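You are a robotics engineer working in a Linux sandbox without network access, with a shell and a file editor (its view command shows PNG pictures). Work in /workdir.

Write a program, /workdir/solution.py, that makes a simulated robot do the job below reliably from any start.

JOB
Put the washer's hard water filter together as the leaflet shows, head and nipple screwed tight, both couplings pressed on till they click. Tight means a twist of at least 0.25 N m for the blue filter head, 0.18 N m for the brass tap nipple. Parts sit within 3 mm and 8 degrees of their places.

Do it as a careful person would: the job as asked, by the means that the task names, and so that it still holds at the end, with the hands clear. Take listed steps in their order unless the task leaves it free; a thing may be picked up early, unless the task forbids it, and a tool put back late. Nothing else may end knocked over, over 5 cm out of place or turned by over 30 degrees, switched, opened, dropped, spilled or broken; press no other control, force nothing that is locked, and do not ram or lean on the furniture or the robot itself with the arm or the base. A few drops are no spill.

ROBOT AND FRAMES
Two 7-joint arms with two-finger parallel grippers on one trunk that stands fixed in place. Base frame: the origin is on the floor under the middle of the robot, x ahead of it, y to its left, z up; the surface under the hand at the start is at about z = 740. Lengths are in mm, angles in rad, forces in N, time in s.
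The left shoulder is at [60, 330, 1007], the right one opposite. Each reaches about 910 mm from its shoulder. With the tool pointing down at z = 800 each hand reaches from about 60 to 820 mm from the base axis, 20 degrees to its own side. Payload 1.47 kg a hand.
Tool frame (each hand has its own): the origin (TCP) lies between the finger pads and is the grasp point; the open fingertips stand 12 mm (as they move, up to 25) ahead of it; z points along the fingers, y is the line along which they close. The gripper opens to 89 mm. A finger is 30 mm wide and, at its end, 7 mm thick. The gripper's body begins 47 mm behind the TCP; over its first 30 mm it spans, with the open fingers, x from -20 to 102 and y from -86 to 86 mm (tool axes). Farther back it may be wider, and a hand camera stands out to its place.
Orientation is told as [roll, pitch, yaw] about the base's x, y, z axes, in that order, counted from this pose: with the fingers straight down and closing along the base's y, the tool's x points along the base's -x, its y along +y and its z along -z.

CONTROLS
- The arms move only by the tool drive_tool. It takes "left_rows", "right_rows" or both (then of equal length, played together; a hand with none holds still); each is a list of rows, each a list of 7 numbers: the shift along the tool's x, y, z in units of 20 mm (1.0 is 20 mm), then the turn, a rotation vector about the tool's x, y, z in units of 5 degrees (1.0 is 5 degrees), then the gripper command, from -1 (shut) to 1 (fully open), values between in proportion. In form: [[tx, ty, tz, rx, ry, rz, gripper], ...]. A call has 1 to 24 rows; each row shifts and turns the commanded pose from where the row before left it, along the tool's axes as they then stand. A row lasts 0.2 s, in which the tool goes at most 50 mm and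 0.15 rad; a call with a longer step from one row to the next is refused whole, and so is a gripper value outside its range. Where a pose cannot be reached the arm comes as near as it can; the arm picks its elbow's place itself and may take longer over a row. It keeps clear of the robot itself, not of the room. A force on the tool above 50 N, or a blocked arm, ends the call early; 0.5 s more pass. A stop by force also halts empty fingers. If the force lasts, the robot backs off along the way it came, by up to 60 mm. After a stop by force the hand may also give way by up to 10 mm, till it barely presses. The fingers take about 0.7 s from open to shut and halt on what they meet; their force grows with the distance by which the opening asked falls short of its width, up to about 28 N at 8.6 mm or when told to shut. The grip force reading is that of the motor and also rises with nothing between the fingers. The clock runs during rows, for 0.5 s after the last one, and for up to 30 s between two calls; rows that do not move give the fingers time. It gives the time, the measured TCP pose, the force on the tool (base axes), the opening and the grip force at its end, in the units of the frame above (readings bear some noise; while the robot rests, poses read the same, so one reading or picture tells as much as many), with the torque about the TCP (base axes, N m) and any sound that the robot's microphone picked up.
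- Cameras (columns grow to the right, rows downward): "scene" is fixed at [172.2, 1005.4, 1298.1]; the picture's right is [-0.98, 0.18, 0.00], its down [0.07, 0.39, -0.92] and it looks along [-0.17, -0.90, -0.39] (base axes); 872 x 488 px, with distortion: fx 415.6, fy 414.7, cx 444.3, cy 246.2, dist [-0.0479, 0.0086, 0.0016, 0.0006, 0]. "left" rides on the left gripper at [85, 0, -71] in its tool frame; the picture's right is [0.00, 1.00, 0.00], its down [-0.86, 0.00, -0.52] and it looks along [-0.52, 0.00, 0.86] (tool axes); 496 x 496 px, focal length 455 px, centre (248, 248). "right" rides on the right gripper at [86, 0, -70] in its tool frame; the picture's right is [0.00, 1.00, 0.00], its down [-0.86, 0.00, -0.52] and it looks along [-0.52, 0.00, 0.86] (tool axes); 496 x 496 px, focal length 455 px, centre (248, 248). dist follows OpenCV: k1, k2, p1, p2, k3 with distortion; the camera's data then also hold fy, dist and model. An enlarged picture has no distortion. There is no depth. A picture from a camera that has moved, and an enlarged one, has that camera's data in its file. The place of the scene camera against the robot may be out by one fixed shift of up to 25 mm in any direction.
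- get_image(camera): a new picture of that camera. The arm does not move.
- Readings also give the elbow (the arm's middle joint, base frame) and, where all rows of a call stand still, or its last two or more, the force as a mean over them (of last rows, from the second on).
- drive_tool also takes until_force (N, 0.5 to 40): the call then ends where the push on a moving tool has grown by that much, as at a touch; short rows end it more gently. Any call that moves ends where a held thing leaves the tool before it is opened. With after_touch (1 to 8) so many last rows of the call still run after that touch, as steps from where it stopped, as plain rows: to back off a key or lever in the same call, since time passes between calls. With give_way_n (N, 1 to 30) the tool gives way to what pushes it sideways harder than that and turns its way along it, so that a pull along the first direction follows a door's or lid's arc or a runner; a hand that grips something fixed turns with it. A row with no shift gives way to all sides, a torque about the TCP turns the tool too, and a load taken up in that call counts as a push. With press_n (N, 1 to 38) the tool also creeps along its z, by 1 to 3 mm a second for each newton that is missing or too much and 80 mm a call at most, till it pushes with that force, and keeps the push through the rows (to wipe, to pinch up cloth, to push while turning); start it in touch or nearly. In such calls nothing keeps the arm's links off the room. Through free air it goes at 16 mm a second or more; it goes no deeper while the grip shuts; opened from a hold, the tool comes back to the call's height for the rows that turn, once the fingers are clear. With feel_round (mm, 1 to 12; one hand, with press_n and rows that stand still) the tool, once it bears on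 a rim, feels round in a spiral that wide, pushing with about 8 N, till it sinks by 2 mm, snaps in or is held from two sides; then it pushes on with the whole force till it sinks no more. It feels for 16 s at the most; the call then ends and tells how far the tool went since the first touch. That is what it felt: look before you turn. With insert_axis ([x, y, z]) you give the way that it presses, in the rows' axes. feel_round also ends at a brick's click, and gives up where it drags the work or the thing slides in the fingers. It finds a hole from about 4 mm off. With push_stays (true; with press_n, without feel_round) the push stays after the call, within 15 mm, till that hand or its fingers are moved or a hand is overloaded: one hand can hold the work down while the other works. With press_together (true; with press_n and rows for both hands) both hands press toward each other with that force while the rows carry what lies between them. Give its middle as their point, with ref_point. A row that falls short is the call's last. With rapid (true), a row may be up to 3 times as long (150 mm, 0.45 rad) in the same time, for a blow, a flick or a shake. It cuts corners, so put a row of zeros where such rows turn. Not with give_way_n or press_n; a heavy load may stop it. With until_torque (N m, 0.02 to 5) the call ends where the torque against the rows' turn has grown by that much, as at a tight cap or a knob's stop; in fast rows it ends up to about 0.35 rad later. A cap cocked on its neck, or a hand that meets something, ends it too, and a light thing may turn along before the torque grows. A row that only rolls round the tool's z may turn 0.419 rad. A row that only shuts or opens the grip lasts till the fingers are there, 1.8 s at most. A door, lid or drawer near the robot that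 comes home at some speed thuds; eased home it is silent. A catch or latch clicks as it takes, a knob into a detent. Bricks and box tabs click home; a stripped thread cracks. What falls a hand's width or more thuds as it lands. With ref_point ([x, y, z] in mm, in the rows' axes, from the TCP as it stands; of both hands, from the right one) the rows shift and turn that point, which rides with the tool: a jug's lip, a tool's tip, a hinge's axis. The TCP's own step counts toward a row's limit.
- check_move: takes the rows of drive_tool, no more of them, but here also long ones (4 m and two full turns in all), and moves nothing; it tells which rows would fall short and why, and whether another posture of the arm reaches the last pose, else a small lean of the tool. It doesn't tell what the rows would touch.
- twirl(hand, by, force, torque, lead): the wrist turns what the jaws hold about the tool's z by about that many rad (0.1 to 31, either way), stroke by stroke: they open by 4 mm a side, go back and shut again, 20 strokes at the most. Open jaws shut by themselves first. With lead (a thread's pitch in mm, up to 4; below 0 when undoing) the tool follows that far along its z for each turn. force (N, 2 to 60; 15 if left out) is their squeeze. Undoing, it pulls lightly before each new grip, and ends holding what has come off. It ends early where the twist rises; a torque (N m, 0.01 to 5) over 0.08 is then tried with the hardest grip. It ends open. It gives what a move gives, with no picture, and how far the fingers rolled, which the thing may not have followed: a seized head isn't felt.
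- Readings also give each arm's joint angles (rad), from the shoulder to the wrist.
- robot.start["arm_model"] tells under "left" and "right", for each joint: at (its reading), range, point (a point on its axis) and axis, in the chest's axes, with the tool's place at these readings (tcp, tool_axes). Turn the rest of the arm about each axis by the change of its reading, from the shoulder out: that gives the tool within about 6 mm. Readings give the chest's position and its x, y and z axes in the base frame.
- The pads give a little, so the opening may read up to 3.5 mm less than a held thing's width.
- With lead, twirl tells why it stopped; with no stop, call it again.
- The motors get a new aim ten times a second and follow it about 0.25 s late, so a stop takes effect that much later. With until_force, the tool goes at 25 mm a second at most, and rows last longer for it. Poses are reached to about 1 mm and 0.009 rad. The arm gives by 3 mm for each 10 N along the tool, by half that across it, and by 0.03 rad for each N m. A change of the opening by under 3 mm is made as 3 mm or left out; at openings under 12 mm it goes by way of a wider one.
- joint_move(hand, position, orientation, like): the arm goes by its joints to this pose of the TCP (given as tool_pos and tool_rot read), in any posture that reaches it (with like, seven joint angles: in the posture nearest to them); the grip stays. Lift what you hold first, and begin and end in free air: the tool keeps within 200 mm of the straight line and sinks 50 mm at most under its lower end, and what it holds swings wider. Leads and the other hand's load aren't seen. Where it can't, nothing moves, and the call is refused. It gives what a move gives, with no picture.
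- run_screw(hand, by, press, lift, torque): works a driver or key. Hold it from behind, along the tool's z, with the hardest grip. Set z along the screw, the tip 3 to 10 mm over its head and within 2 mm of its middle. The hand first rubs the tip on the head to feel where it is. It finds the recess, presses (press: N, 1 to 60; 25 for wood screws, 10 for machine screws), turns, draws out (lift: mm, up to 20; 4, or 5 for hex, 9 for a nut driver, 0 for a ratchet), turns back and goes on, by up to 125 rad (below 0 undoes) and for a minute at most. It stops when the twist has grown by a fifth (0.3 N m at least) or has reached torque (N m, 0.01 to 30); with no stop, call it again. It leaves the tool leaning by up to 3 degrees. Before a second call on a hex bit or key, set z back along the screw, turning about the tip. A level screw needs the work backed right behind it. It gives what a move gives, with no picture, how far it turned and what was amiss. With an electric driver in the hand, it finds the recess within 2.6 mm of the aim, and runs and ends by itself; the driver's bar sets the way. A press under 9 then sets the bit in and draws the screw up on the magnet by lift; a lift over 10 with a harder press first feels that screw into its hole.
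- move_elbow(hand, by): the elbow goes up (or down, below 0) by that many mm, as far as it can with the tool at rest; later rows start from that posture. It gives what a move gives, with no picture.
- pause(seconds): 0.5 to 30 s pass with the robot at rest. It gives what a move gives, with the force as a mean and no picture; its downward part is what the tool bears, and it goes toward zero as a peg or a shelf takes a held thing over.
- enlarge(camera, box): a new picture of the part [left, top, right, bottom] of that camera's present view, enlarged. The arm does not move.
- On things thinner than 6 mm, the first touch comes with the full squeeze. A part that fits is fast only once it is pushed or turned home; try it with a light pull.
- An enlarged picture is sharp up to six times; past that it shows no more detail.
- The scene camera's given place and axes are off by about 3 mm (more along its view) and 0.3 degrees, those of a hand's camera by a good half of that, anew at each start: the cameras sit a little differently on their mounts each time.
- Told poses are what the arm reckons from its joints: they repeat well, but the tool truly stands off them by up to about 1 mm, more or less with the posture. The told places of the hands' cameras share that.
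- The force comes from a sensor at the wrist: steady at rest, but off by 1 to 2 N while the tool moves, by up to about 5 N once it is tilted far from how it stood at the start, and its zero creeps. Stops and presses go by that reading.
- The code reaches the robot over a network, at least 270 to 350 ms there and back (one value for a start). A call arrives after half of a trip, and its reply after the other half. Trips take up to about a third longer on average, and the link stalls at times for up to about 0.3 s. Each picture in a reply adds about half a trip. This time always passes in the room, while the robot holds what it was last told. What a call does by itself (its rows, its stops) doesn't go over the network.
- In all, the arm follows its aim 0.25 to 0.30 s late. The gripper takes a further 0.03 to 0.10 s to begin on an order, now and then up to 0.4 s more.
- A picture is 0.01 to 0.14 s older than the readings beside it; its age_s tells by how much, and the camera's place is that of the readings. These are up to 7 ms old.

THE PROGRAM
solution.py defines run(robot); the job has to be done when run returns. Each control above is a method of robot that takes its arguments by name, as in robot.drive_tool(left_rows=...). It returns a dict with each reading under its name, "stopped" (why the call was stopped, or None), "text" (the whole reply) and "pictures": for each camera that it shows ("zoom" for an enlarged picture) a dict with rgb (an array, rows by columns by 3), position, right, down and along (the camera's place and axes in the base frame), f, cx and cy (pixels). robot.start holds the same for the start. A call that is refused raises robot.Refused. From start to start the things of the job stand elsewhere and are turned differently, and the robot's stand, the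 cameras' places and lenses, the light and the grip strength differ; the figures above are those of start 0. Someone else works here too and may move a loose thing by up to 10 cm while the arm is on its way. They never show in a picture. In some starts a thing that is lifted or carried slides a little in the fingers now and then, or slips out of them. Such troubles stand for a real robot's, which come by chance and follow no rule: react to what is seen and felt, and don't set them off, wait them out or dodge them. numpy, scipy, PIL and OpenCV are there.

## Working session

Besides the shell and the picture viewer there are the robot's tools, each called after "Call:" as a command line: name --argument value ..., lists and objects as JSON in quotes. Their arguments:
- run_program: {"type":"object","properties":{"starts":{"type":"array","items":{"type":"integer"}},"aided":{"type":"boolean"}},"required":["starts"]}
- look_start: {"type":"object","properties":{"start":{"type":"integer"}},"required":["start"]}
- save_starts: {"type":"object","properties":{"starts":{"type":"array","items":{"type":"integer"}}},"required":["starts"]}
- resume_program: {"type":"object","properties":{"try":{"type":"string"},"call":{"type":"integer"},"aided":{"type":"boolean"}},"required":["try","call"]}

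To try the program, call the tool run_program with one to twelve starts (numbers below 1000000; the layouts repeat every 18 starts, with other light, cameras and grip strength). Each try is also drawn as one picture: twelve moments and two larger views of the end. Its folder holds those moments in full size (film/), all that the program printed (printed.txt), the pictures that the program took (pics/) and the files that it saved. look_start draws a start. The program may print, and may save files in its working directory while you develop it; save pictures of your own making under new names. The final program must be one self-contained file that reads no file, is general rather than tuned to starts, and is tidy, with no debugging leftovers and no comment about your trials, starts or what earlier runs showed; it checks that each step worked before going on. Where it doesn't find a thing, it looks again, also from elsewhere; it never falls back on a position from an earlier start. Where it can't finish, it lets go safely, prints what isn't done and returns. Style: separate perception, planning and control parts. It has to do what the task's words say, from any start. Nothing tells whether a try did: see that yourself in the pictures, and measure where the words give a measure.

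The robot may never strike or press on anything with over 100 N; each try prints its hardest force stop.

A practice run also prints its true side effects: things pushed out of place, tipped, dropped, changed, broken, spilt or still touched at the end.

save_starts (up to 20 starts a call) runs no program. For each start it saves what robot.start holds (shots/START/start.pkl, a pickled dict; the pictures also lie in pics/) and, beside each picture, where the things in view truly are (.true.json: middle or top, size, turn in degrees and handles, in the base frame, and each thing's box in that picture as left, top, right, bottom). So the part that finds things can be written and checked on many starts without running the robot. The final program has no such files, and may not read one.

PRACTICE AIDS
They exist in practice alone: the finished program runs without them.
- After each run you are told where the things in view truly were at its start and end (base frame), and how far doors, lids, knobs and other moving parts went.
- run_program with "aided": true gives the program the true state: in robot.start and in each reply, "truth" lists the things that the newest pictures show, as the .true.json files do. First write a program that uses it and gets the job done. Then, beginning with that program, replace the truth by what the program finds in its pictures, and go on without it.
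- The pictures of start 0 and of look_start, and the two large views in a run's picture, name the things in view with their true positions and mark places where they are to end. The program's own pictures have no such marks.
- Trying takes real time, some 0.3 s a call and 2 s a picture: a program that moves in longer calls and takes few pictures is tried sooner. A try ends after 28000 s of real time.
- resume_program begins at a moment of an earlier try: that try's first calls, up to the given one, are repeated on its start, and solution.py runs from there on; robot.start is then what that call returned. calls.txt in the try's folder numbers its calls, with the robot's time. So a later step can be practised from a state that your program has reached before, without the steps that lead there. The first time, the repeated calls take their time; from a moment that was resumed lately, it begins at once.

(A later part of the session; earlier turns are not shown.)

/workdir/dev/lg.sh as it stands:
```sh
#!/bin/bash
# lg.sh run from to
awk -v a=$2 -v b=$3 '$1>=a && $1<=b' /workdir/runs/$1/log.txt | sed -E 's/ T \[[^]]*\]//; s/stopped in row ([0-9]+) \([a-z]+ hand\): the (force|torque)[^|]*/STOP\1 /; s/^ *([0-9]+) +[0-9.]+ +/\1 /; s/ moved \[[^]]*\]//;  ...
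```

Call:
run_program --starts '[200,201,202,203,204,205,206,207,208,209,210,211]' --aided true

```text
start 200: the program ran to its end; ended at 989 s after 426 calls; force stops 0; side effects: none; picture: runs/035_start200/film.png
truly, at the start (base frame, mm): clear filter bowl middle [487.0, -245.0, 791.0], turned -97.0 degrees; steel strainer middle [621.0, -31.0, 746.0], turned 12.0 degrees; white pleated cartridge middle [395.0, 6.0, 758.0], turned 134.0 degrees; green divider middle [518.0, 36.0, 746.0], turned 99.0 degrees; orange descaler cartridge middle [634.0, 185.0, 753.0], turned 106.0 degrees; black sealing ring middle [610.0, 77.0, 755.0], turned -82.0 degrees; red screen washer middle [549.0, -69.0, 747.0], turned -42.0 degrees; blue filter head middle [678.0, -250.0, 755.0], turned -15.0 degrees; brass tap nipple middle [679.0, -73.0, 754.0], turned 85.0 degrees; yellow hose coupling middle [501.0, -346.0, 752.0], turned 24.0 degrees; grey hose coupling middle [394.0, -89.0, 752.0], turned 152.0 degrees; wooden ring rest middle [610.0, 77.0, 746.0], turned -82.0 degrees; leaflet middle [863.0, -98.0, 873.0], turned -86.0 degrees; white guide roller middle [640.0, 420.0, 748.0], turned -90.0 degrees
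truly, at the end (base frame, mm): clear filter bowl middle [448.0, 139.0, 791.0], turned 76.0 degrees; steel strainer middle [444.0, 119.0, 758.0], turned -2.0 degrees; white pleated cartridge middle [444.0, 119.0, 782.0], turned 134.0 degrees; green divider middle [444.0, 119.0, 806.0], turned 104.0 degrees; orange descaler cartridge middle [444.0, 119.0, 825.0], turned 108.0 degrees; black sealing ring middle [444.0, 119.0, 828.0], turned -74.0 degrees; red screen washer middle [444.0, 119.0, 857.0], turned -42.0 degrees; brass tap nipple middle [443.0, 119.0, 872.0], turned -129.0 degrees; grey hose coupling middle [457.0, 173.0, 775.0], turned 90.0 degrees
Trying again: the fingers missed the steel strainer.
Trying again: the steel strainer is not where it was.
Trying again: no clear way for the left hand.
Trying again: no clear way for the left hand.
The filter is put together.

start 201: the program ran to its end; ended at 950 s after 413 calls; force stops 0; side effects: none; picture: runs/035_start201/film.png
truly, at the start (base frame, mm): clear filter bowl middle [427.0, -190.0, 791.0], turned 178.0 degrees; steel strainer middle [597.0, -159.0, 746.0], turned -6.0 degrees; white pleated cartridge middle [421.0, 139.0, 758.0], turned 92.0 degrees; green divider middle [458.0, 62.0, 746.0], turned -132.0 degrees; orange descaler cartridge middle [541.0, 236.0, 753.0], turned -10.0 degrees; black sealing ring middle [571.0, 31.0, 755.0], turned -74.0 degrees; red screen washer middle [475.0, -271.0, 747.0], turned -19.0 degrees; blue filter head middle [404.0, -81.0, 755.0], turned -97.0 degrees; brass tap nipple middle [616.0, -211.0, 754.0], turned 177.0 degrees; yellow hose coupling middle [438.0, -383.0, 752.0], turned 170.0 degrees; grey hose coupling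 middle [586.0, -359.0, 752.0], turned -152.0 degrees; wooden ring rest middle [571.0, 31.0, 746.0], turned -74.0 degrees; white guide roller middle [590.0, 420.0, 748.0], turned -90.0 degrees; leaflet middle [825.0, -19.0, 873.0], turned -70.0 degrees
truly, at the end (base frame, mm): clear filter bowl middle [418.0, -183.0, 791.0], turned 55.0 degrees; steel strainer middle [406.0, -199.0, 758.0], turned 3.0 degrees; white pleated cartridge middle [407.0, -199.0, 782.0], turned 88.0 degrees; green divider middle [407.0, -200.0, 806.0], turned -139.0 degrees; orange descaler cartridge middle [407.0, -200.0, 825.0], turned -15.0 degrees; black sealing ring middle [407.0, -201.0, 828.0], turned -79.0 degrees; blue filter head middle [406.0, -200.0, 846.0], turned -112.0 degrees; brass tap nipple middle [406.0, -200.0, 872.0], turned 46.0 degrees; yellow hose coupling middle [406.0, -200.0, 898.0], turned -82.0 degrees; grey hose coupling middle [439.0, -153.0, 775.0], turned -67.0 degrees
Trying again: the grey coupling has slipped.
The filter is put together.

start 202: the program ran to its end; ended at 1050 s after 447 calls; force stops 0; side effects: none; picture: runs/035_start202/film.png
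truly, at the start (base frame, mm): clear filter bowl middle [603.0, -294.0, 791.0], turned -89.0 degrees; steel strainer middle [609.0, -168.0, 746.0], turned 10.0 degrees; white pleated cartridge middle [487.0, -291.0, 758.0], turned -59.0 degrees; green divider middle [670.0, -219.0, 746.0], turned -1.0 degrees; orange descaler cartridge middle [504.0, -207.0, 753.0], turned 176.0 degrees; black sealing ring middle [652.0, -2.0, 755.0], turned -69.0 degrees; red screen washer middle [693.0, -492.0, 747.0], turned 164.0 degrees; blue filter head middle [510.0, -437.0, 755.0], turned 42.0 degrees; brass tap nipple middle [755.0, -292.0, 754.0], turned -52.0 degrees; yellow hose coupling middle [476.0, -42.0, 752.0], turned 95.0 degrees; grey hose coupling middle [517.0, -141.0, 752.0], turned -164.0 degrees; wooden ring rest middle [652.0, -2.0, 746.0], turned -69.0 degrees
truly, at the end (base frame, mm): clear filter bowl middle [542.0, 77.0, 791.0], turned 73.0 degrees; steel strainer middle [536.0, 59.0, 758.0], turned 15.0 degrees; white pleated cartridge middle [536.0, 58.0, 782.0], turned -65.0 degrees; green divider middle [536.0, 59.0, 806.0], turned -14.0 degrees; orange descaler cartridge middle [536.0, 58.0, 825.0], turned 178.0 degrees; black sealing ring middle [537.0, 58.0, 828.0], turned -65.0 degrees; blue filter head middle [536.0, 58.0, 846.0], turned 31.0 degrees; brass tap nipple middle [536.0, 58.0, 872.0], turned -132.0 degrees; yellow hose coupling middle [536.0, 58.0, 898.0], turned 76.0 degrees; grey hose coupling middle [553.0, 112.0, 775.0], turned -107.0 degrees
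The filter is put together.

start 203: the program ran to its end; ended at 1020 s after 430 calls; force stops 0; side effects: none; picture: runs/035_start203/film.png
truly, at the start (base frame, mm): clear filter bowl middle [700.0, -211.0, 791.0], turned -115.0 degrees; steel strainer middle [650.0, 156.0, 746.0], turned -124.0 degrees; white pleated cartridge middle [703.0, 90.0, 758.0], turned 7.0 degrees; green divider middle [539.0, -118.0, 746.0], turned -80.0 degrees; orange descaler cartridge middle [646.0, 245.0, 753.0], turned -144.0 degrees; black sealing ring middle [754.0, -6.0, 755.0], turned -72.0 degrees; red screen washer middle [563.0, -385.0, 747.0], turned 87.0 degrees; blue filter head middle [615.0, -41.0, 755.0], turned 134.0 degrees; brass tap nipple middle [500.0, -218.0, 754.0], turned 157.0 degrees; yellow hose coupling middle [605.0, -133.0, 752.0], turned -81.0 degrees; grey hose coupling middle [603.0, -428.0, 752.0], turned -145.0 degrees; wooden ring rest middle [754.0, -6.0, 746.0], turned -72.0 degrees
truly, at the end (base frame, mm): clear filter bowl middle [525.0, 61.0, 791.0], turned 72.0 degrees; steel strainer middle [519.0, 43.0, 758.0], turned -147.0 degrees; white pleated cartridge middle [519.0, 42.0, 782.0], turned 1.0 degrees; green divider middle [519.0, 42.0, 806.0], turned -85.0 degrees; orange descaler cartridge middle [519.0, 42.0, 825.0], turned -146.0 degrees; black sealing ring middle [520.0, 42.0, 828.0], turned -76.0 degrees; blue filter head middle [519.0, 42.0, 846.0], turned 124.0 degrees; yellow hose coupling middle [519.0, 42.0, 898.0], turned 103.0 degrees; grey hose coupling middle [537.0, 95.0, 775.0], turned 73.0 degrees
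The filter is put together.

start 204: the program ran to its end; ended at 965 s after 406 calls; force stops 0; side effects: none; picture: runs/035_start204/film.png
truly, at the start (base frame, mm): clear filter bowl middle [630.0, -109.0, 791.0], turned -92.0 degrees; steel strainer middle [452.0, -100.0, 746.0], turned 119.0 degrees; white pleated cartridge middle [676.0, -233.0, 758.0], turned -46.0 degrees; green divider middle [581.0, 12.0, 746.0], turned -169.0 degrees; orange descaler cartridge middle [466.0, -175.0, 753.0], turned -162.0 degrees; black sealing ring middle [700.0, 13.0, 755.0], turned -91.0 degrees; red screen washer middle [508.0, -76.0, 747.0], turned -164.0 degrees; blue filter head middle [661.0, -382.0, 755.0], turned -74.0 degrees; brass tap nipple middle [543.0, -197.0, 754.0], turned -12.0 degrees; yellow hose coupling middle [708.0, -163.0, 752.0], turned 178.0 degrees; grey hose coupling middle [454.0, -358.0, 752.0], turned 86.0 degrees; wooden ring rest middle [700.0, 13.0, 746.0], turned -91.0 degrees; white guide roller middle [690.0, 370.0, 748.0], turned -90.0 degrees
truly, at the end (base frame, mm): clear filter bowl middle [484.0, 60.0, 791.0], turned 74.0 degrees; steel strainer middle [478.0, 40.0, 758.0], turned 115.0 degrees; white pleated cartridge middle [479.0, 40.0, 782.0], turned -46.0 degrees; green divider middle [479.0, 40.0, 806.0], turned -165.0 degrees; orange descaler cartridge middle [478.0, 41.0, 825.0], turned -148.0 degrees; black sealing ring middle [478.0, 41.0, 828.0], turned -97.0 degrees; red screen washer middle [478.0, 41.0, 857.0], turned -168.0 degrees; yellow hose coupling middle [478.0, 40.0, 898.0], turned 74.0 degrees; grey hose coupling middle [493.0, 94.0, 775.0], turned 149.0 degrees
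The filter is put together.

start 205: the program ran to its end; ended at 1003 s after 423 calls; force stops 0; side effects: none; picture: runs/035_start205/film.png
truly, at the start (base frame, mm): clear filter bowl middle [551.0, -101.0, 791.0], turned 41.0 degrees; steel strainer middle [428.0, -184.0, 746.0], turned 60.0 degrees; white pleated cartridge middle [589.0, 191.0, 758.0], turned -177.0 degrees; green divider middle [382.0, 59.0, 746.0], turned -66.0 degrees; orange descaler cartridge middle [669.0, -173.0, 753.0], turned 135.0 degrees; black sealing ring middle [717.0, 7.0, 755.0], turned -120.0 degrees; red screen washer middle [373.0, -126.0, 747.0], turned 120.0 degrees; blue filter head middle [537.0, 30.0, 755.0], turned 124.0 degrees; brass tap nipple middle [748.0, -89.0, 754.0], turned 107.0 degrees; yellow hose coupling middle [558.0, -245.0, 752.0], turned 148.0 degrees; grey hose coupling middle [549.0, -403.0, 752.0], turned 104.0 degrees
truly, at the end (base frame, mm): clear filter bowl middle [445.0, -38.0, 791.0], turned 74.0 degrees; steel strainer middle [440.0, -57.0, 758.0], turned 57.0 degrees; white pleated cartridge middle [439.0, -57.0, 782.0], turned -165.0 degrees; green divider middle [439.0, -57.0, 806.0], turned -72.0 degrees; orange descaler cartridge middle [439.0, -57.0, 825.0], turned 130.0 degrees; black sealing ring middle [440.0, -57.0, 828.0], turned -122.0 degrees; red screen washer middle [440.0, -57.0, 857.0], turned 116.0 degrees; blue filter head middle [439.0, -57.0, 846.0], turned 109.0 degrees; brass tap nipple middle [439.0, -57.0, 872.0], turned 43.0 degrees; grey hose coupling middle [455.0, -3.0, 775.0], turned 149.0 degrees
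Trying again: the fingers missed the filter bowl.
Trying again: the filter bowl is not where it was.
Trying again: the tap nipple has slipped.
The filter is put together.

start 206: the program ran to its end; ended at 1202 s after 558 calls; force stops 0; side effects: none; picture: runs/035_start206/film.png
truly, at the start (base frame, mm): clear filter bowl middle [521.0, -108.0, 791.0], turned -37.0 degrees; steel strainer middle [558.0, 8.0, 746.0], turned 129.0 degrees; white pleated cartridge middle [495.0, 92.0, 758.0], turned 153.0 degrees; green divider middle [734.0, -261.0, 746.0], turned -144.0 degrees; orange descaler cartridge middle [668.0, -148.0, 753.0], turned 153.0 degrees; black sealing ring middle [622.0, 102.0, 755.0], turned -98.0 degrees; red screen washer middle [744.0, -356.0, 747.0], turned -15.0 degrees; blue filter head middle [631.0, -274.0, 755.0], turned 87.0 degrees; brass tap nipple middle [756.0, -174.0, 754.0], turned -119.0 degrees; yellow hose coupling middle [738.0, -93.0, 752.0], turned 1.0 degrees; grey hose coupling middle [505.0, -295.0, 752.0], turned -115.0 degrees; wooden ring rest middle [622.0, 102.0, 746.0], turned -98.0 degrees
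truly, at the end (base frame, mm): clear filter bowl middle [512.0, -102.0, 791.0], turned 75.0 degrees; steel strainer middle [507.0, -121.0, 758.0], turned 140.0 degrees; white pleated cartridge middle [507.0, -121.0, 782.0], turned 140.0 degrees; green divider middle [506.0, -121.0, 806.0], turned -136.0 degrees; black sealing ring middle [506.0, -122.0, 828.0], turned -127.0 degrees; blue filter head middle [507.0, -122.0, 846.0], turned 78.0 degrees; yellow hose coupling middle [507.0, -122.0, 898.0], turned 104.0 degrees; grey hose coupling middle [522.0, -67.0, 775.0], turned 106.0 degrees
Trying again: the tap nipple does not go into its seat.
The filter is put together.

start 207: the program ran to its end; ended at 911 s after 403 calls; force stops 0; side effects: none; picture: runs/035_start207/film.png
truly, at the start (base frame, mm): clear filter bowl middle [473.0, -362.0, 791.0], turned 57.0 degrees; steel strainer middle [448.0, 104.0, 746.0], turned 106.0 degrees; white pleated cartridge middle [400.0, -25.0, 758.0], turned 108.0 degrees; green divider middle [521.0, -232.0, 746.0], turned -121.0 degrees; orange descaler cartridge middle [585.0, 201.0, 753.0], turned -41.0 degrees; black sealing ring middle [607.0, 67.0, 755.0], turned -74.0 degrees; red screen washer middle [454.0, 16.0, 747.0], turned -67.0 degrees; blue filter head middle [615.0, -146.0, 755.0], turned 11.0 degrees; brass tap nipple middle [543.0, -75.0, 754.0], turned 125.0 degrees; yellow hose coupling middle [407.0, -156.0, 752.0], turned 172.0 degrees; grey hose coupling middle [527.0, -170.0, 752.0], turned -109.0 degrees; wooden ring rest middle [607.0, 67.0, 746.0], turned -74.0 degrees
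truly, at the end (base frame, mm): clear filter bowl middle [386.0, 195.0, 791.0], turned 76.0 degrees; steel strainer middle [381.0, 175.0, 758.0], turned 105.0 degrees; white pleated cartridge middle [381.0, 175.0, 782.0], turned 107.0 degrees; green divider middle [381.0, 175.0, 806.0], turned -108.0 degrees; orange descaler cartridge middle [381.0, 175.0, 825.0], turned -28.0 degrees; black sealing ring middle [382.0, 175.0, 828.0], turned -73.0 degrees; red screen washer middle [381.0, 175.0, 857.0], turned -65.0 degrees; grey hose coupling middle [394.0, 230.0, 775.0], turned 121.0 degrees
Trying again: the filter bowl is not where it was.
The filter is put together.

start 208: the program ran to its end; ended at 971 s after 430 calls; force stops 0; side effects: none; picture: runs/035_start208/film.png
truly, at the start (base frame, mm): clear filter bowl middle [637.0, 179.0, 791.0], turned 166.0 degrees; steel strainer middle [435.0, 157.0, 746.0], turned -30.0 degrees; white pleated cartridge middle [535.0, -108.0, 758.0], turned 129.0 degrees; green divider middle [412.0, -24.0, 746.0], turned 111.0 degrees; orange descaler cartridge middle [494.0, -12.0, 753.0], turned 57.0 degrees; black sealing ring middle [635.0, -16.0, 755.0], turned -104.0 degrees; red screen washer middle [463.0, 73.0, 747.0], turned -126.0 degrees; blue filter head middle [623.0, -174.0, 755.0], turned -144.0 degrees; brass tap nipple middle [459.0, -262.0, 754.0], turned 17.0 degrees; yellow hose coupling middle [588.0, -357.0, 752.0], turned -156.0 degrees; grey hose coupling middle [575.0, -436.0, 752.0], turned -104.0 degrees; wooden ring rest middle [635.0, -16.0, 746.0], turned -104.0 degrees; white guide roller middle [640.0, 420.0, 748.0], turned -90.0 degrees
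truly, at the end (base frame, mm): clear filter bowl middle [435.0, -130.0, 791.0], turned 56.0 degrees; steel strainer middle [423.0, -147.0, 758.0], turned -34.0 degrees; white pleated cartridge middle [424.0, -147.0, 782.0], turned 120.0 degrees; green divider middle [424.0, -147.0, 806.0], turned 109.0 degrees; orange descaler cartridge middle [424.0, -147.0, 825.0], turned 56.0 degrees; black sealing ring middle [424.0, -147.0, 828.0], turned -107.0 degrees; red screen washer middle [424.0, -147.0, 857.0], turned -126.0 degrees; blue filter head middle [424.0, -147.0, 846.0], turned -157.0 degrees; grey hose coupling middle [455.0, -100.0, 775.0], turned 157.0 degrees
The filter is put together.

start 209: the program ran to its end; ended at 954 s after 424 calls; force stops 0; side effects: none; picture: runs/035_start209/film.png
truly, at the start (base frame, mm): clear filter bowl middle [349.0, -226.0, 791.0], turned 73.0 degrees; steel strainer middle [267.0, -239.0, 746.0], turned -102.0 degrees; white pleated cartridge middle [553.0, -189.0, 758.0], turned 146.0 degrees; green divider middle [369.0, -92.0, 746.0], turned -137.0 degrees; orange descaler cartridge middle [469.0, -84.0, 753.0], turned -89.0 degrees; black sealing ring middle [569.0, -9.0, 755.0], turned -90.0 degrees; red screen washer middle [353.0, -395.0, 747.0], turned -34.0 degrees; blue filter head middle [555.0, -413.0, 755.0], turned -121.0 degrees; brass tap nipple middle [412.0, -336.0, 754.0], turned 72.0 degrees; yellow hose coupling middle [436.0, -194.0, 752.0], turned 163.0 degrees; grey hose coupling middle [282.0, -346.0, 752.0], turned 144.0 degrees; wooden ring rest middle [569.0, -9.0, 746.0], turned -90.0 degrees; leaflet middle [755.0, -161.0, 873.0], turned -90.0 degrees
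truly, at the end (base frame, mm): clear filter bowl middle [446.0, 52.0, 791.0], turned 75.0 degrees; steel strainer middle [442.0, 33.0, 758.0], turned 113.0 degrees; white pleated cartridge middle [442.0, 33.0, 782.0], turned 144.0 degrees; green divider middle [441.0, 33.0, 806.0], turned -87.0 degrees; orange descaler cartridge middle [441.0, 33.0, 825.0], turned -92.0 degrees; black sealing ring middle [441.0, 33.0, 828.0], turned -83.0 degrees; blue filter head middle [441.0, 33.0, 846.0], turned -130.0 degrees; brass tap nipple middle [441.0, 33.0, 872.0], turned 75.0 degrees; yellow hose coupling middle [441.0, 33.0, 898.0], turned -44.0 degrees; grey hose coupling middle [456.0, 87.0, 775.0], turned 119.0 degrees; white guide roller middle [540.0, 420.0, 748.0], turned -90.0 degrees
Trying again: the fingers met something on their way to the filter bowl.
Trying again: the filter bowl is not where it was.
Trying again: no clear way for the left hand.
The filter is put together.

start 210: the program ran to its end; ended at 523 s after 264 calls; force stops 0; side effects: none; picture: runs/035_start210/film.png
truly, at the start (base frame, mm): clear filter bowl middle [508.0, -300.0, 791.0], turned 99.0 degrees; steel strainer middle [556.0, 55.0, 746.0], turned -25.0 degrees; white pleated cartridge middle [455.0, 23.0, 758.0], turned 173.0 degrees; green divider middle [439.0, -47.0, 746.0], turned -24.0 degrees; orange descaler cartridge middle [659.0, -246.0, 753.0], turned 178.0 degrees; black sealing ring middle [558.0, -86.0, 755.0], turned -94.0 degrees; red screen washer middle [376.0, -409.0, 747.0], turned -71.0 degrees; blue filter head middle [488.0, -448.0, 755.0], turned -47.0 degrees; brass tap nipple middle [609.0, -510.0, 754.0], turned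 134.0 degrees; yellow hose coupling middle [519.0, -174.0, 752.0], turned 111.0 degrees; grey hose coupling middle [433.0, -114.0, 752.0], turned -65.0 degrees; wooden ring rest middle [558.0, -86.0, 746.0], turned -94.0 degrees
truly, at the end (base frame, mm): clear filter bowl middle [446.0, 164.0, 791.0], turned 76.0 degrees; steel strainer middle [441.0, 145.0, 758.0], turned -10.0 degrees; white pleated cartridge middle [441.0, 145.0, 782.0], turned 170.0 degrees; green divider middle [442.0, 145.0, 806.0], turned -18.0 degrees; orange descaler cartridge middle [442.0, 145.0, 825.0], turned 179.0 degrees; black sealing ring middle [540.0, -20.0, 742.0], turned -77.0 degrees; red screen washer middle [376.0, -409.0, 747.0], turned -71.0 degrees; blue filter head middle [488.0, -448.0, 755.0], turned -47.0 degrees; brass tap nipple middle [609.0, -510.0, 754.0], turned 134.0 degrees; yellow hose coupling middle [519.0, -174.0, 752.0], turned 111.0 degrees; grey hose coupling middle [433.0, -114.0, 752.0], turned -65.0 degrees
Trying again: the fingers missed the filter bowl.
Trying again: the filter bowl is not where it was.
Trying again: the sealing ring sat askew.
Trying again: the fingers met something on their way to the sealing ring.
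Trying again: the fingers met something on their way to the sealing ring.
Trying again: the fingers met something on their way to the sealing ring.
Trying again: the fingers met something on their way to the sealing ring.
Trying again: the fingers met something on their way to the sealing ring.
Trying again: the fingers met something on their way to the sealing ring.
Trying again: the fingers met something on their way to the sealing ring.
Trying again: the fingers met something on their way to the sealing ring.
Trying again: the fingers met something on their way to the sealing ring.
Trying again: the fingers met something on their way to the sealing ring.
Trying again: the fingers met something on their way to the sealing ring.
Giving up: too many tries.
Not fitted: sealing ring, filter head, screen washer, tap nipple, yellow coupling, grey coupling.

start 211: the program ran to its end; ended at 979 s after 419 calls; force stops 0; side effects: none; picture: runs/035_start211/film.png
truly, at the start (base frame, mm): clear filter bowl middle [562.0, -154.0, 791.0], turned 52.0 degrees; steel strainer middle [626.0, 74.0, 746.0], turned 143.0 degrees; white pleated cartridge middle [524.0, 90.0, 758.0], turned -138.0 degrees; green divider middle [354.0, 16.0, 746.0], turned 86.0 degrees; orange descaler cartridge middle [349.0, -229.0, 753.0], turned 37.0 degrees; black sealing ring middle [554.0, -28.0, 755.0], turned -115.0 degrees; red screen washer middle [564.0, -266.0, 747.0], turned 65.0 degrees; blue filter head middle [396.0, -52.0, 755.0], turned -176.0 degrees; brass tap nipple middle [480.0, -402.0, 754.0], turned 15.0 degrees; yellow hose coupling middle [685.0, -410.0, 752.0], turned 24.0 degrees; grey hose coupling middle [580.0, -358.0, 752.0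], turned -119.0 degrees; wooden ring rest middle [554.0, -28.0, 746.0], turned -115.0 degrees
truly, at the end (base frame, mm): clear filter bowl middle [404.0, 137.0, 791.0], turned 74.0 degrees; steel strainer middle [398.0, 117.0, 758.0], turned 152.0 degrees; white pleated cartridge middle [398.0, 118.0, 782.0], turned -140.0 degrees; green divider middle [399.0, 117.0, 806.0], turned 82.0 degrees; orange descaler cartridge middle [398.0, 118.0, 825.0], turned 25.0 degrees; black sealing ring middle [399.0, 117.0, 828.0], turned -111.0 degrees; blue filter head middle [399.0, 118.0, 846.0], turned 174.0 degrees; brass tap nipple middle [399.0, 118.0, 872.0], turned 72.0 degrees; yellow hose coupling middle [399.0, 118.0, 898.0], turned -44.0 degrees; grey hose coupling middle [414.0, 172.0, 775.0], turned -61.0 degrees
Trying again: the fingers missed the filter bowl.
Trying again: the filter bowl is not where it was.
The filter is put together.
```

```bash
cd /workdir; n=$(grep -m1 "SEAT.*ring" runs/035_start210/log.txt | awk '{print $1}'); W=180 dev/lg.sh 035_start210 $((n+10)) $((n+62)) | grep -v "rows1 g"
```

```text
178 L rows7 g20 [436.3, 159.4, 942.0] h-165 l4 F [0.5, 0.4, -0.5] o 19.9 
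178 INSPECT sealing ring
180 L joint [395.5, 238.1, 932.6] h115 l24 dq0.02 F [-0.1, -0.1, 0.0] o 88.8 
181 recheck p56 filter bowl m0.69 at [441.1 144.2 791. ] tilt 0.0 h75 err [0.2 0.6 0. ] true tilt 0 yaw 75.0
182 fit_ring p57 sealing ring m0.58 at [441.9 141.9 836.4] tilt 15.3 h-120 err [ 0.9 -2.1 -0.6] true tilt 16
182 SMOOTH_DOWN sealing ring sealing ring@[441.9 141.9 836.4] t15 h-120
184 L joint [441.3, 144.3, 929.6] h-30 l0 dq0.01 F [0.1, 0.0, 0.2] o 48.7 
185 fit_landmark p58 rod m0.87 at [440.8 144.1 840.3] tilt 0.0 h75 err [0. 0.4 0. ] true tilt 0 yaw 75.0
186 L rows5 g49 f6 [440.6, 144.0, 885.1] h-30 l0 F [0.3, -0.3, 0.2] o 48.7 
187 L rows24 g49 f12 [440.8, 144.3, 856.4] h-30 l0 F [0.6, -0.2, 0.8] o 48.7 
188 L rows7 g49 [440.6, 143.8, 930.9] h-30 l0 F [0.8, -0.4, -0.7] o 48.7 
188 INSPECT sealing ring
190 L joint [335.9, 125.3, 932.9] h-170 l24 dq0.01 F [0.5, -0.1, 0.2] o 88.8 
191 recheck p59 filter bowl m0.67 at [441.1 143.7 791. ] tilt 0.0 h76 err [0.9 0.1 0. ] true tilt 0 yaw 76.0
192 fit_ring p60 sealing ring m0.78 at [440.1 143. 837.6] tilt 17.8 h-150 err [0.1 0. 0.6] true tilt 17
192 TAKE_OFF sealing ring sealing ring@[440.1 143. 837.6] t18 h-150
194 L joint [456.2, 159.4, 942.9] h-45 l0 dq0.03 F [0.0, -0.2, 0.1] o 20.4 
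195 R pause [279.8, -364.8, 1079.8] h80 l0 F [-0.3, -0.3, -0.2] o 88.8 
197 L rows10 g21 f5 [456.7, 159.3, 867.6] h-45 l0 F [0.3, -0.3, -0.3] o 20.4 
199 L rows3 g5 [456.1, 159.5, 874.4] h-45 l0 F [0.3, 0.0, -0.2] o 8.9 
200 R pause [279.8, -364.9, 1079.8] h80 l0 F [-0.1, -0.3, -0.2] o 88.8 
201 L rows5 g5 [456.5, 159.8, 914.3] h-45 l0 F [0.1, 0.1, -0.4] o 8.9 
202 fit_in_hand p61 sealing ring m0.60 at [440.4 143.5 884.4] tilt 17.8 h-150 err [-0.6 -0.5 0.4] true tilt 17
202 SET_DOWN left sealing ring@[540. -20. 742.5] t0 h-150
203 L joint [545.7, 13.3, 834.7] h-45 l18 dq0.03 F [-0.7, -0.1, -0.8] o 8.9 
204 L joint [561.8, 1.9, 792.2] h-45 l18 dq0.04 F [-0.2, -0.8, -0.3] o 8.9 
205 L rows13 g5 f3.5 [562.1, 2.2, 766.8] h-45 l18 F [-0.2, 0.0, 0.4] o 8.9 stopped in row 8 (
207 L rows7 g19 [579.3, 17.4, 837.5] h-45 l18 F [-0.1, -0.5, -0.6] o 18.7 
207 TROUBLE Trouble the sealing ring sat askew
207 MAKE_SAFE
208 L rows6 g19 f15 [591.1, 28.6, 889.6] h-45 l18 F [-0.1, -0.5, 0.0] o 18.7 
208 FIT sealing ring
208 STATION_BOWL
208 TAKE left sealing ring cost 0.7
209 L joint [539.6, -43.7, 839.3] h0 l0 dq0.01 F [0.2, 0.3, -0.1] o 18.7 
210 recheck p62 sealing ring m0.82 at [540.3 -19.6 742.5] tilt 0.0 h0 err [0.3 0.4 0.5] true tilt 0
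212 L rows10 g19 f5 [539.9, -42.6, 778.5] h0 l0 F [0.3, 0.6, 1.0] o 18.7 stopped in row 6 (
212 TROUBLE Trouble the fingers met something on their way to the sealing ring
212 MAKE_SAFE
213 L rows6 g19 f15 [539.9, -43.2, 833.1] h0 l0 F [0.6, 0.0, -0.2] o 18.7 
213 FIT sealing ring
213 MAKE_ROOM sealing ring
213 STATION_BOWL
213 TAKE left sealing ring cost 0.7
214 L joint [540.6, -43.8, 839.6] h0 l0 dq0.01 F [-0.1, 0.0, -0.4] o 18.7 
215 recheck p63 sealing ring m0.82 at [540.2 -19.5 742.5] tilt 0.0 h0 err [0.2 0.5 0.5] true tilt 0
217 L rows10 g19 f5 [540.6, -43.5, 778.3] h0 l0 F [0.3, -0.4, 0.8] o 18.7 stopped in row 6 (
217 TROUBLE Trouble the fingers met something on their way to the sealing ring
217 MAKE_SAFE
218 L rows6 g19 f15 [539.9, -43.0, 833.7] h0 l0 F [0.4, -0.3, -0.2] o 18.7 
218 FIT sealing ring
218 STATION_BOWL
218 TAKE left sealing ring cost 0.7
219 L joint [540.6, -43.6, 839.5] h0 l0 dq0.01 F [0.5, -0.1, -0.3] o 18.7 
220 recheck p64 sealing ring m0.82 at [540.2 -19.5 742.5] tilt 0.0 h0 err [0.2 0.5 0.5] true tilt 0
222 L rows10 g19 f5 [540.0, -42.5, 778.2] h0 l0 F [-0.1, -0.4, 0.9] o 18.7 stopped in row 6 (
222 TROUBLE Trouble the fingers met something on their way to the sealing ring
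222 MAKE_SAFE
223 L rows6 g19 f15 [539.7, -42.6, 833.3] h0 l0 F [0.3, -0.1, -0.1] o 18.7 
223 FIT sealing ring
223 STATION_BOWL
223 TAKE left sealing ring cost 0.7
224 L joint [540.4, -43.6, 839.1] h0 l0 dq0.01 F [0.2, -0.1, -0.6] o 18.7 
225 recheck p65 sealing ring m0.82 at [540.1 -19.6 742.5] tilt 0.0 h0 err [0.1 0.4 0.5] true tilt 0
227 L rows10 g19 f5 [540.4, -43.4, 778.1] h0 l0 F [0.3, 0.1, 0.6] o 18.7 stopped in row 7 (
227 TROUBLE Trouble the fingers met something on their way to the sealing ring
227 MAKE_SAFE
228 L rows6 g19 f15 [540.1, -42.7, 832.8] h0 l0 F [0.5, 0.0, -0.2] o 18.7 
228 FIT sealing ring
228 MAKE_ROOM sealing ring
228 STATION_BOWL
228 TAKE left sealing ring cost 0.7
229 L joint [540.8, -43.6, 839.7] h0 l0 dq0.01 F [-0.1, -0.2, -0.1] o 18.7 
230 recheck p66 sealing ring m0.82 at [540.1 -19.6 742.5] tilt 0.0 h0 err [0.1 0.4 0.5] true tilt 0
```

```bash
cd /workdir; n=$(grep -m1 "SEAT.*nipple" runs/035_start206/log.txt | awk '{print $1}'); m=$(grep -m1 "TROUBLE" runs/035_start206/log.txt | awk '{print $1}'); echo $n $m; W=170 dev/lg.sh 035_start206 $((n-22)) $((n+22)) | grep -v "rows1 g"; echo ...; W=170 dev/lg.sh 035_start206 $n $((m+40)) | grep -E "fit_in|fit_land|f3.5|TAKE|SET|SEAT|recheck" | tail -22
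```

```text
258 350
236 R joint [511.0, -116.5, 955.3] h30 l3 dq0.05 F [0.9, -0.2, 0.5] o 88.9 
237 fit_landmark p68 filter head m0.78 at [ 505.4 -119.7 846.5] tilt 0.0 h75 err [0.4 0.3 0.5] true tilt 0
238 paint p69 red 0.00
238 paint p69 red 0.38
238 PEER screen washer (True, False) ([504.0, -120.0, 860.0], 34)
238 FIT tap nipple
238 STATION_BOWL
238 TAKE right tap nipple cost 3.5
240 R joint [730.5, -214.5, 836.1] h-119 l30 dq0.01 F [0.8, -0.8, 0.1] o 45.8 
241 recheck p70 tap nipple m0.77 at [ 756.1 -174.1 753.9] tilt 91.7 h-119 err [ 0.1 -0.1 -0.1] true tilt 92
243 R rows10 g46 f5 [752.2, -181.0, 771.0] h-119 l30 F [0.4, -0.6, 0.7] o 45.8 
245 R rows3 g17 [752.0, -180.6, 798.9] h-119 l30 F [0.9, -0.4, -0.2] o 28.0 
246 fit_in_hand p71 tap nipple m0.68 at [ 756.6 -172.9 782.4] tilt 92.4 h-119 err [0.6 1.1 0.4] true tilt 92
246 SET_DOWN right tap nipple@[ 620. -280. 759.9] t6 h-90
247 R joint [752.5, -181.0, 1050.7] h-119 l30 dq0.03 F [0.6, -0.3, -0.2] o 28.0 
248 R joint [620.2, -264.1, 798.1] h-90 l56 dq0.03 F [-0.2, -1.2, -0.2] o 28.0 
249 R rows13 g17 f3.5 [620.4, -264.2, 769.0] h-90 l57 F [-0.1, -1.3, 0.5] o 28.0 stopped in row 12 
251 R rows7 g46 [619.8, -202.2, 809.9] h-90 l57 F [-0.3, -1.1, -0.4] o 45.5 
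251 TAKE right tap nipple cost 0.2
252 R joint [619.3, -202.5, 834.1] h-90 l57 dq0.02 F [0.2, -1.3, -0.4] o 45.5 
253 R joint [620.0, -277.7, 851.1] h0 l0 dq0.03 F [0.0, -0.5, 0.6] o 45.5 
254 recheck p72 tap nipple m0.78 at [ 620. -278.7 759. ] tilt 0.0 h-0 err [-0. 0.3 -0. ] true tilt 0
256 R rows10 g46 f5 [620.0, -278.8, 776.7] h0 l0 F [0.2, -0.5, 0.7] o 45.5 
258 R rows3 g17 [619.7, -278.5, 804.2] h0 l0 F [-0.2, -0.2, -0.4] o 27.6 
258 SEAT right tap nipple
259 R joint [505.1, -119.8, 961.1] h0 l0 dq0.04 F [0.6, -0.5, -0.5] o 27.6 
260 fit_landmark p73 filter head m0.75 at [ 505.2 -119.7 846.5] tilt 0.0 h75 err [0.2 0.3 0.5] true tilt 0
261 fit_in_hand p74 tap nipple m0.70 at [ 504. -119.5 942.4] tilt 0.2 h0 err [-2. 0.5 -0.6] true tilt 0
262 R pause [505.0, -119.9, 960.6] h0 l0 F [0.4, -0.3, -0.3] o 27.6 
263 R rows6 g17 f6 [506.5, -120.0, 903.2] h0 l0 F [-0.1, -0.5, -0.2] o 27.6 
265 R rows7 g17 f3.5 [506.2, -119.9, 900.9] h0 l0 F [-0.6, -0.2, 0.7] o 27.6 stopped in row 5 (
266 R rows3 g17 [506.4, -119.2, 908.2] h0 l0 F [0.5, -0.3, -0.3] o 27.6 
267 R pause [506.4, -119.2, 908.0] h0 l0 F [0.3, -0.4, -0.3] o 27.6 
268 R rows6 g17 [506.4, -119.6, 961.3] h0 l0 F [0.0, 0.0, -0.2] o 27.6 
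269 fit_landmark p75 filter head m0.75 at [ 505.3 -119.8 846.5] tilt 0.0 h75 err [0.3 0.2 0.5] true tilt 0
270 fit_in_hand p76 tap nipple m0.70 at [ 505.2 -119.6 943.1] tilt 0.2 h0 err [-1.8 0.4 0.1] true tilt 0
271 R pause [506.3, -119.7, 960.8] h0 l0 F [0.1, -0.1, -0.1] o 27.6 
272 R rows6 g17 f6 [505.5, -119.4, 904.1] h0 l0 F [0.1, -0.5, 0.0] o 27.6 
274 R rows7 g17 f3.5 [505.5, -119.8, 900.1] h0 l0 F [0.2, -0.4, 0.9] o 27.6 stopped in row 5 (
275 R rows3 g17 [505.3, -120.1, 907.3] h0 l0 F [-0.1, -0.6, 0.2] o 27.6 
276 R pause [505.3, -120.1, 907.0] h0 l0 F [-0.1, -0.6, 0.1] o 27.6 
277 R rows6 g17 [504.8, -119.9, 960.5] h0 l0 F [0.3, -0.6, 0.2] o 27.6 
278 fit_landmark p77 filter head m0.75 at [ 505.3 -119.8 846.5] tilt 0.0 h75 err [0.3 0.2 0.5] true tilt 0
279 fit_in_hand p78 tap nipple m0.70 at [ 504. -119.8 943. ] tilt 0.2 h0 err [-1. 0.2 -0. ] true tilt 1
280 R pause [505.0, -119.9, 960.6] h0 l0 F [0.3, -0.4, 0.3] o 27.6 
...
333 fit_landmark p89 filter head m0.76 at [ 505.3 -119.8 846.5] tilt 0.0 h75 err [0.3 0.2 0.5] true tilt 0
334 fit_in_hand p90 tap nipple m0.70 at [ 505.6 -119.4 942.8] tilt 0.3 h0 err [-1.4 -0.4 -0.2] true tilt 0
338 R rows7 g17 f3.5 [506.3, -118.5, 900.8] h0 l0 F [0.6, -0.6, 0.4] o 27.6 stopped in row 4 (
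342 fit_landmark p91 filter head m0.77 at [ 505.5 -119.8 846.5] tilt 0.0 h75 err [0.5 0.2 0.5] true tilt 0
343 fit_in_hand p92 tap nipple m0.71 at [ 504.9 -118.1 942.6] tilt 0.3 h0 err [-1.1 -0.1 -0.4] true tilt 0
347 R rows7 g17 f3.5 [509.7, -119.0, 902.5] h0 l0 F [0.0, -0.2, 0.5] o 27.6 stopped in row 4 (
350 SET_DOWN right tap nipple@[ 620. -280. 759.] t0 h0
352 R rows13 g17 f3.5 [621.2, -280.2, 776.5] h-0 l0 F [0.2, 0.0, 0.3] o 27.6 stopped in row 11 
354 TAKE right tap nipple cost 0.2
355 recheck p93 tap nipple m0.79 at [ 620.8 -280. 759. ] tilt 0.0 h0 err [-0.2 -0. -0. ] true tilt 0
359 SEAT right tap nipple
361 fit_landmark p94 filter head m0.77 at [ 505.4 -119.6 846.5] tilt 0.0 h75 err [0.4 0.4 0.5] true tilt 0
362 fit_in_hand p95 tap nipple m0.70 at [ 504.2 -119.2 942.7] tilt 0.1 h0 err [-0.8 -0.2 -0.3] true tilt 0
366 R rows7 g17 f3.5 [506.0, -119.5, 899.8] h-0 l0 F [0.5, -0.2, 0.6] o 27.6 stopped in row 5 (
370 fit_landmark p96 filter head m0.75 at [ 505.5 -119.8 846.5] tilt 0.0 h75 err [0.5 0.2 0.5] true tilt 0
371 fit_in_hand p97 tap nipple m0.70 at [ 505. -119.9 943.2] tilt 0.1 h0 err [-1. 0.1 0.2] true tilt 0
375 R rows7 g17 f3.5 [505.9, -119.9, 899.7] h-0 l0 F [-0.1, -0.2, 0.6] o 27.6 stopped in row 6 (
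379 fit_landmark p98 filter head m0.77 at [ 505.4 -120.1 846.5] tilt 0.0 h75 err [ 0.4 -0.1 0.5] true tilt 0
380 fit_in_hand p99 tap nipple m0.70 at [ 504.9 -120.5 942.6] tilt 0.1 h0 err [-1.1 -0.5 -0.4] true tilt 0
384 R rows7 g17 f3.5 [506.7, -121.2, 900.4] h-0 l0 F [0.3, -0.2, 1.1] o 27.6 stopped in row 6 (
388 fit_landmark p100 filter head m0.77 at [ 505.4 -119.6 846.5] tilt 0.0 h75 err [0.4 0.4 0.5] true tilt 0
389 fit_in_hand p101 tap nipple m0.70 at [ 505.8 -121.6 942.1] tilt 0.1 h0 err [-1.2 0.4 0.1] true tilt 0
```

```bash
cd /workdir; W=170 dev/lg.sh 035_start206 222 236; grep "PEER screen" runs/029_*/log.txt runs/031_*/log.txt runs/035_*/log.txt | sed -E 's/.*start([0-9]+).*PEER screen washer/\1/' | awk '{printf "%s:%s%s ", $1, $6, $7}'; echo; for r in 035_start200 035_start201 035_start202; do grep -B2 "PEER screen" runs/$r/log.txt | grep paint | head -1; done; sed -n 1,200p runs/035_start206/log.txt | head -0; W=150 dev/lg.sh 035_start206 389 420 | grep -E "f3.5|SCREW|fit_"
```

```text
222 R rows1 g29 [743.9, -355.7, 831.0] h30 l0 F [0.5, -0.7, 0.7] o 29.0 
223 R rows10 g29 f5 [744.2, -356.0, 770.7] h30 l0 F [0.6, 0.1, 0.5] o 29.0 
224 R rows1 g5 [744.2, -355.9, 770.8] h30 l0 F [0.1, -0.2, 0.4] o 10.8 
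225 R rows3 g5 [744.0, -356.0, 797.3] h30 l0 F [0.2, -0.5, 0.1] o 10.8 
225 SEAT right screen washer
226 R joint [504.6, -120.5, 954.4] h30 l0 dq0.04 F [0.5, -0.5, 0.4] o 10.8 
227 fit_landmark p66 filter head m0.79 at [ 504.2 -120.5 846.5] tilt 0.0 h75 err [0.2 0.5 0.5] true tilt 0
228 fit_in_hand p67 screen washer m0.38 at [ 503.5 -120.9 930.3] tilt 0.1 h0 err [-0.5 0.1 -0.7] true tilt 0
229 R pause [504.7, -120.5, 954.4] h30 l0 F [0.3, -0.4, 0.3] o 10.8 
230 R rows6 g5 f6 [505.1, -119.9, 897.3] h30 l0 F [0.3, -0.3, 0.3] o 10.8 
231 R rows10 g5 f12 [506.0, -120.4, 889.7] h30 l0 F [-1.5, -2.5, 5.9] o 10.8 
232 R rows1 g5 [506.1, -119.9, 889.8] h30 l0 F [0.2, -0.7, 0.1] o 10.8 
233 R rows1 g23 [506.2, -119.7, 891.0] h30 l0 F [0.2, -0.7, 0.0] o 23.1 
234 R rows7 g23 [505.7, -120.3, 965.3] h30 l0 F [0.6, -0.3, 0.2] o 23.1 
235 R rows1 g89 [505.9, -120.3, 965.2] h30 l0 F [0.6, -0.3, 0.3] o 88.9 
236 R joint [511.0, -116.5, 955.3] h30 l3 dq0.05 F [0.9, -0.2, 0.5] o 88.9 
39:857.0],0) 40:857.0],0) 42:857.0],0) 43:857.0],0) 44:857.0],0) 45:857.0],0) 46:857.0],0) 47:857.0],0) 48:857.0],0) 54:857.0],0) 56:857.0],0) 100:860.0],28) 104:857.0],0) 105:860.0],23) 106:859.0],15) 107:857.0],0) 109:857.0],0) 113:857.0],0) 115:857.0],0) 117:857.0],0) 119:857.0],0) 98:857.0],0) 200:857.0],0) 201:857.0],0) 202:860.0],30) 203:857.0],0) 204:857.0],0) 205:857.0],0) 206:860.0],34) 207:857.0],0) 208:857.0],0) 209:857.0],0) 211:857.0],0) 
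 282  616.5   paint p75 red 0.00
 239  526.9   paint p70 red 0.00
 222  525.2   paint p64 red 0.00
389 fit_in_hand p101 tap nipple m0.70 at [ 505.8 -121.6 942.1] tilt 0.1 h0 err [-1.2 0.4 0.1] true tilt 0
393 R rows7 g17 f3.5 [507.1, -118.7, 900.2] h-0 l0 F [0.5, -0.7, 0.9] o 27.6 stopped in row 5 (
397 fit_landmark p102 filter head m0.77 at [ 505.5 -119.6 846.5] tilt 0.0 h75 err [0.5 0.4 0.5] true tilt 0
398 fit_in_hand p103 tap nipple m0.70 at [ 506. -118.4 942.8] tilt 0.1 h0 err [-1. 0.6 -0.2] true tilt 0
402 R rows7 g17 f3.5 [508.4, -119.2, 900.5] h-0 l0 F [0.0, -0.2, 1.1] o 27.6 stopped in row 6 (
406 fit_landmark p104 filter head m0.77 at [ 505.5 -119.8 846.5] tilt 0.0 h75 err [0.5 0.2 0.5] true tilt 0
407 fit_in_hand p105 tap nipple m0.70 at [ 506.8 -119.3 943.3] tilt 0.4 h0 err [-1.2 -0.3 0.3] true tilt 1
410 R rows7 g17 f3.5 [506.3, -119.8, 898.6] h0 l0 F [0.3, -0.3, 0.9] o 27.6 stopped in row 7 (
414 fit_landmark p106 filter head m0.76 at [ 505.4 -119.9 846.5] tilt 0.0 h75 err [0.4 0.1 0.5] true tilt 0
415 fit_in_hand p107 tap nipple m0.70 at [ 504.8 -119.8 943.2] tilt 0.1 h0 err [-1.2 0.2 0.2] true tilt 1
418 R rows7 g17 f3.5 [504.0, -119.8, 894.8] h-0 l0 F [0.3, -1.3, 0.6] o 27.6 stopped in row 7 (
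```

```bash
cd /workdir; args=""; for r in 031_start100 031_start105 031_start106 035_start202 035_start206 035_start200 035_start201 035_start203; do p=$(grep -B2 "PEER screen" runs/$r/log.txt | grep paint | head -1 | grep -o "p[0-9][0-9]*" ); args="$args $r ${p#p}"; n=$(grep -m1 "SEAT.*washer" runs/$r/log.txt | awk '{print $1}'); echo $r $(W=170 dev/lg.sh $r $n $((n+12)) | grep -E "f12" | head -1 | cut -d']' -f2-3) $(W=170 dev/lg.sh $r $n $((n+16)) | grep -E "joint" | tail -1| cut -d']' -f2 | cut -c1-10) "nipple tries" $(awk '/SEAT.*nipple/{s=1} /SCREW.*nipple/{s=0} s&&/pause/{c++} END{print (c+1)/2}' runs/$r/log.txt); done; python3 dev/show.py $args -s 300 -c 4 -n
```

```text
031_start100 h-6 l0 F [-2.1, -1.5, 5.7] o 11.1 h17 l35 d nipple tries 7
031_start105 h91 l0 F [-0.9, -0.9, 1.6] o 10.8 h-24 l10 nipple tries 7
031_start106 h0 l12 F [-1.0, -2.6, 6.9] o 10.7 h-0 l3 dq nipple tries 1
035_start202 h90 l0 F [-1.7, -2.0, 5.3] o 11.3 h-52 l20 nipple tries 7
035_start206 h30 l0 F [-1.5, -2.5, 5.9] o 10.8 h-119 l30 nipple tries 17
035_start200 h2 l0 F [-0.8, 0.6, 2.5] o 10.8 h-95 l50 nipple tries 1
035_start201 h-34 l6 F [-2.7, -0.2, 5.9] o 10.9 h-34 l3 d nipple tries 2
035_start203 h134 l0 F [0.0, -0.6, 2.0] o 10.9 h-23 l50 nipple tries 1
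```

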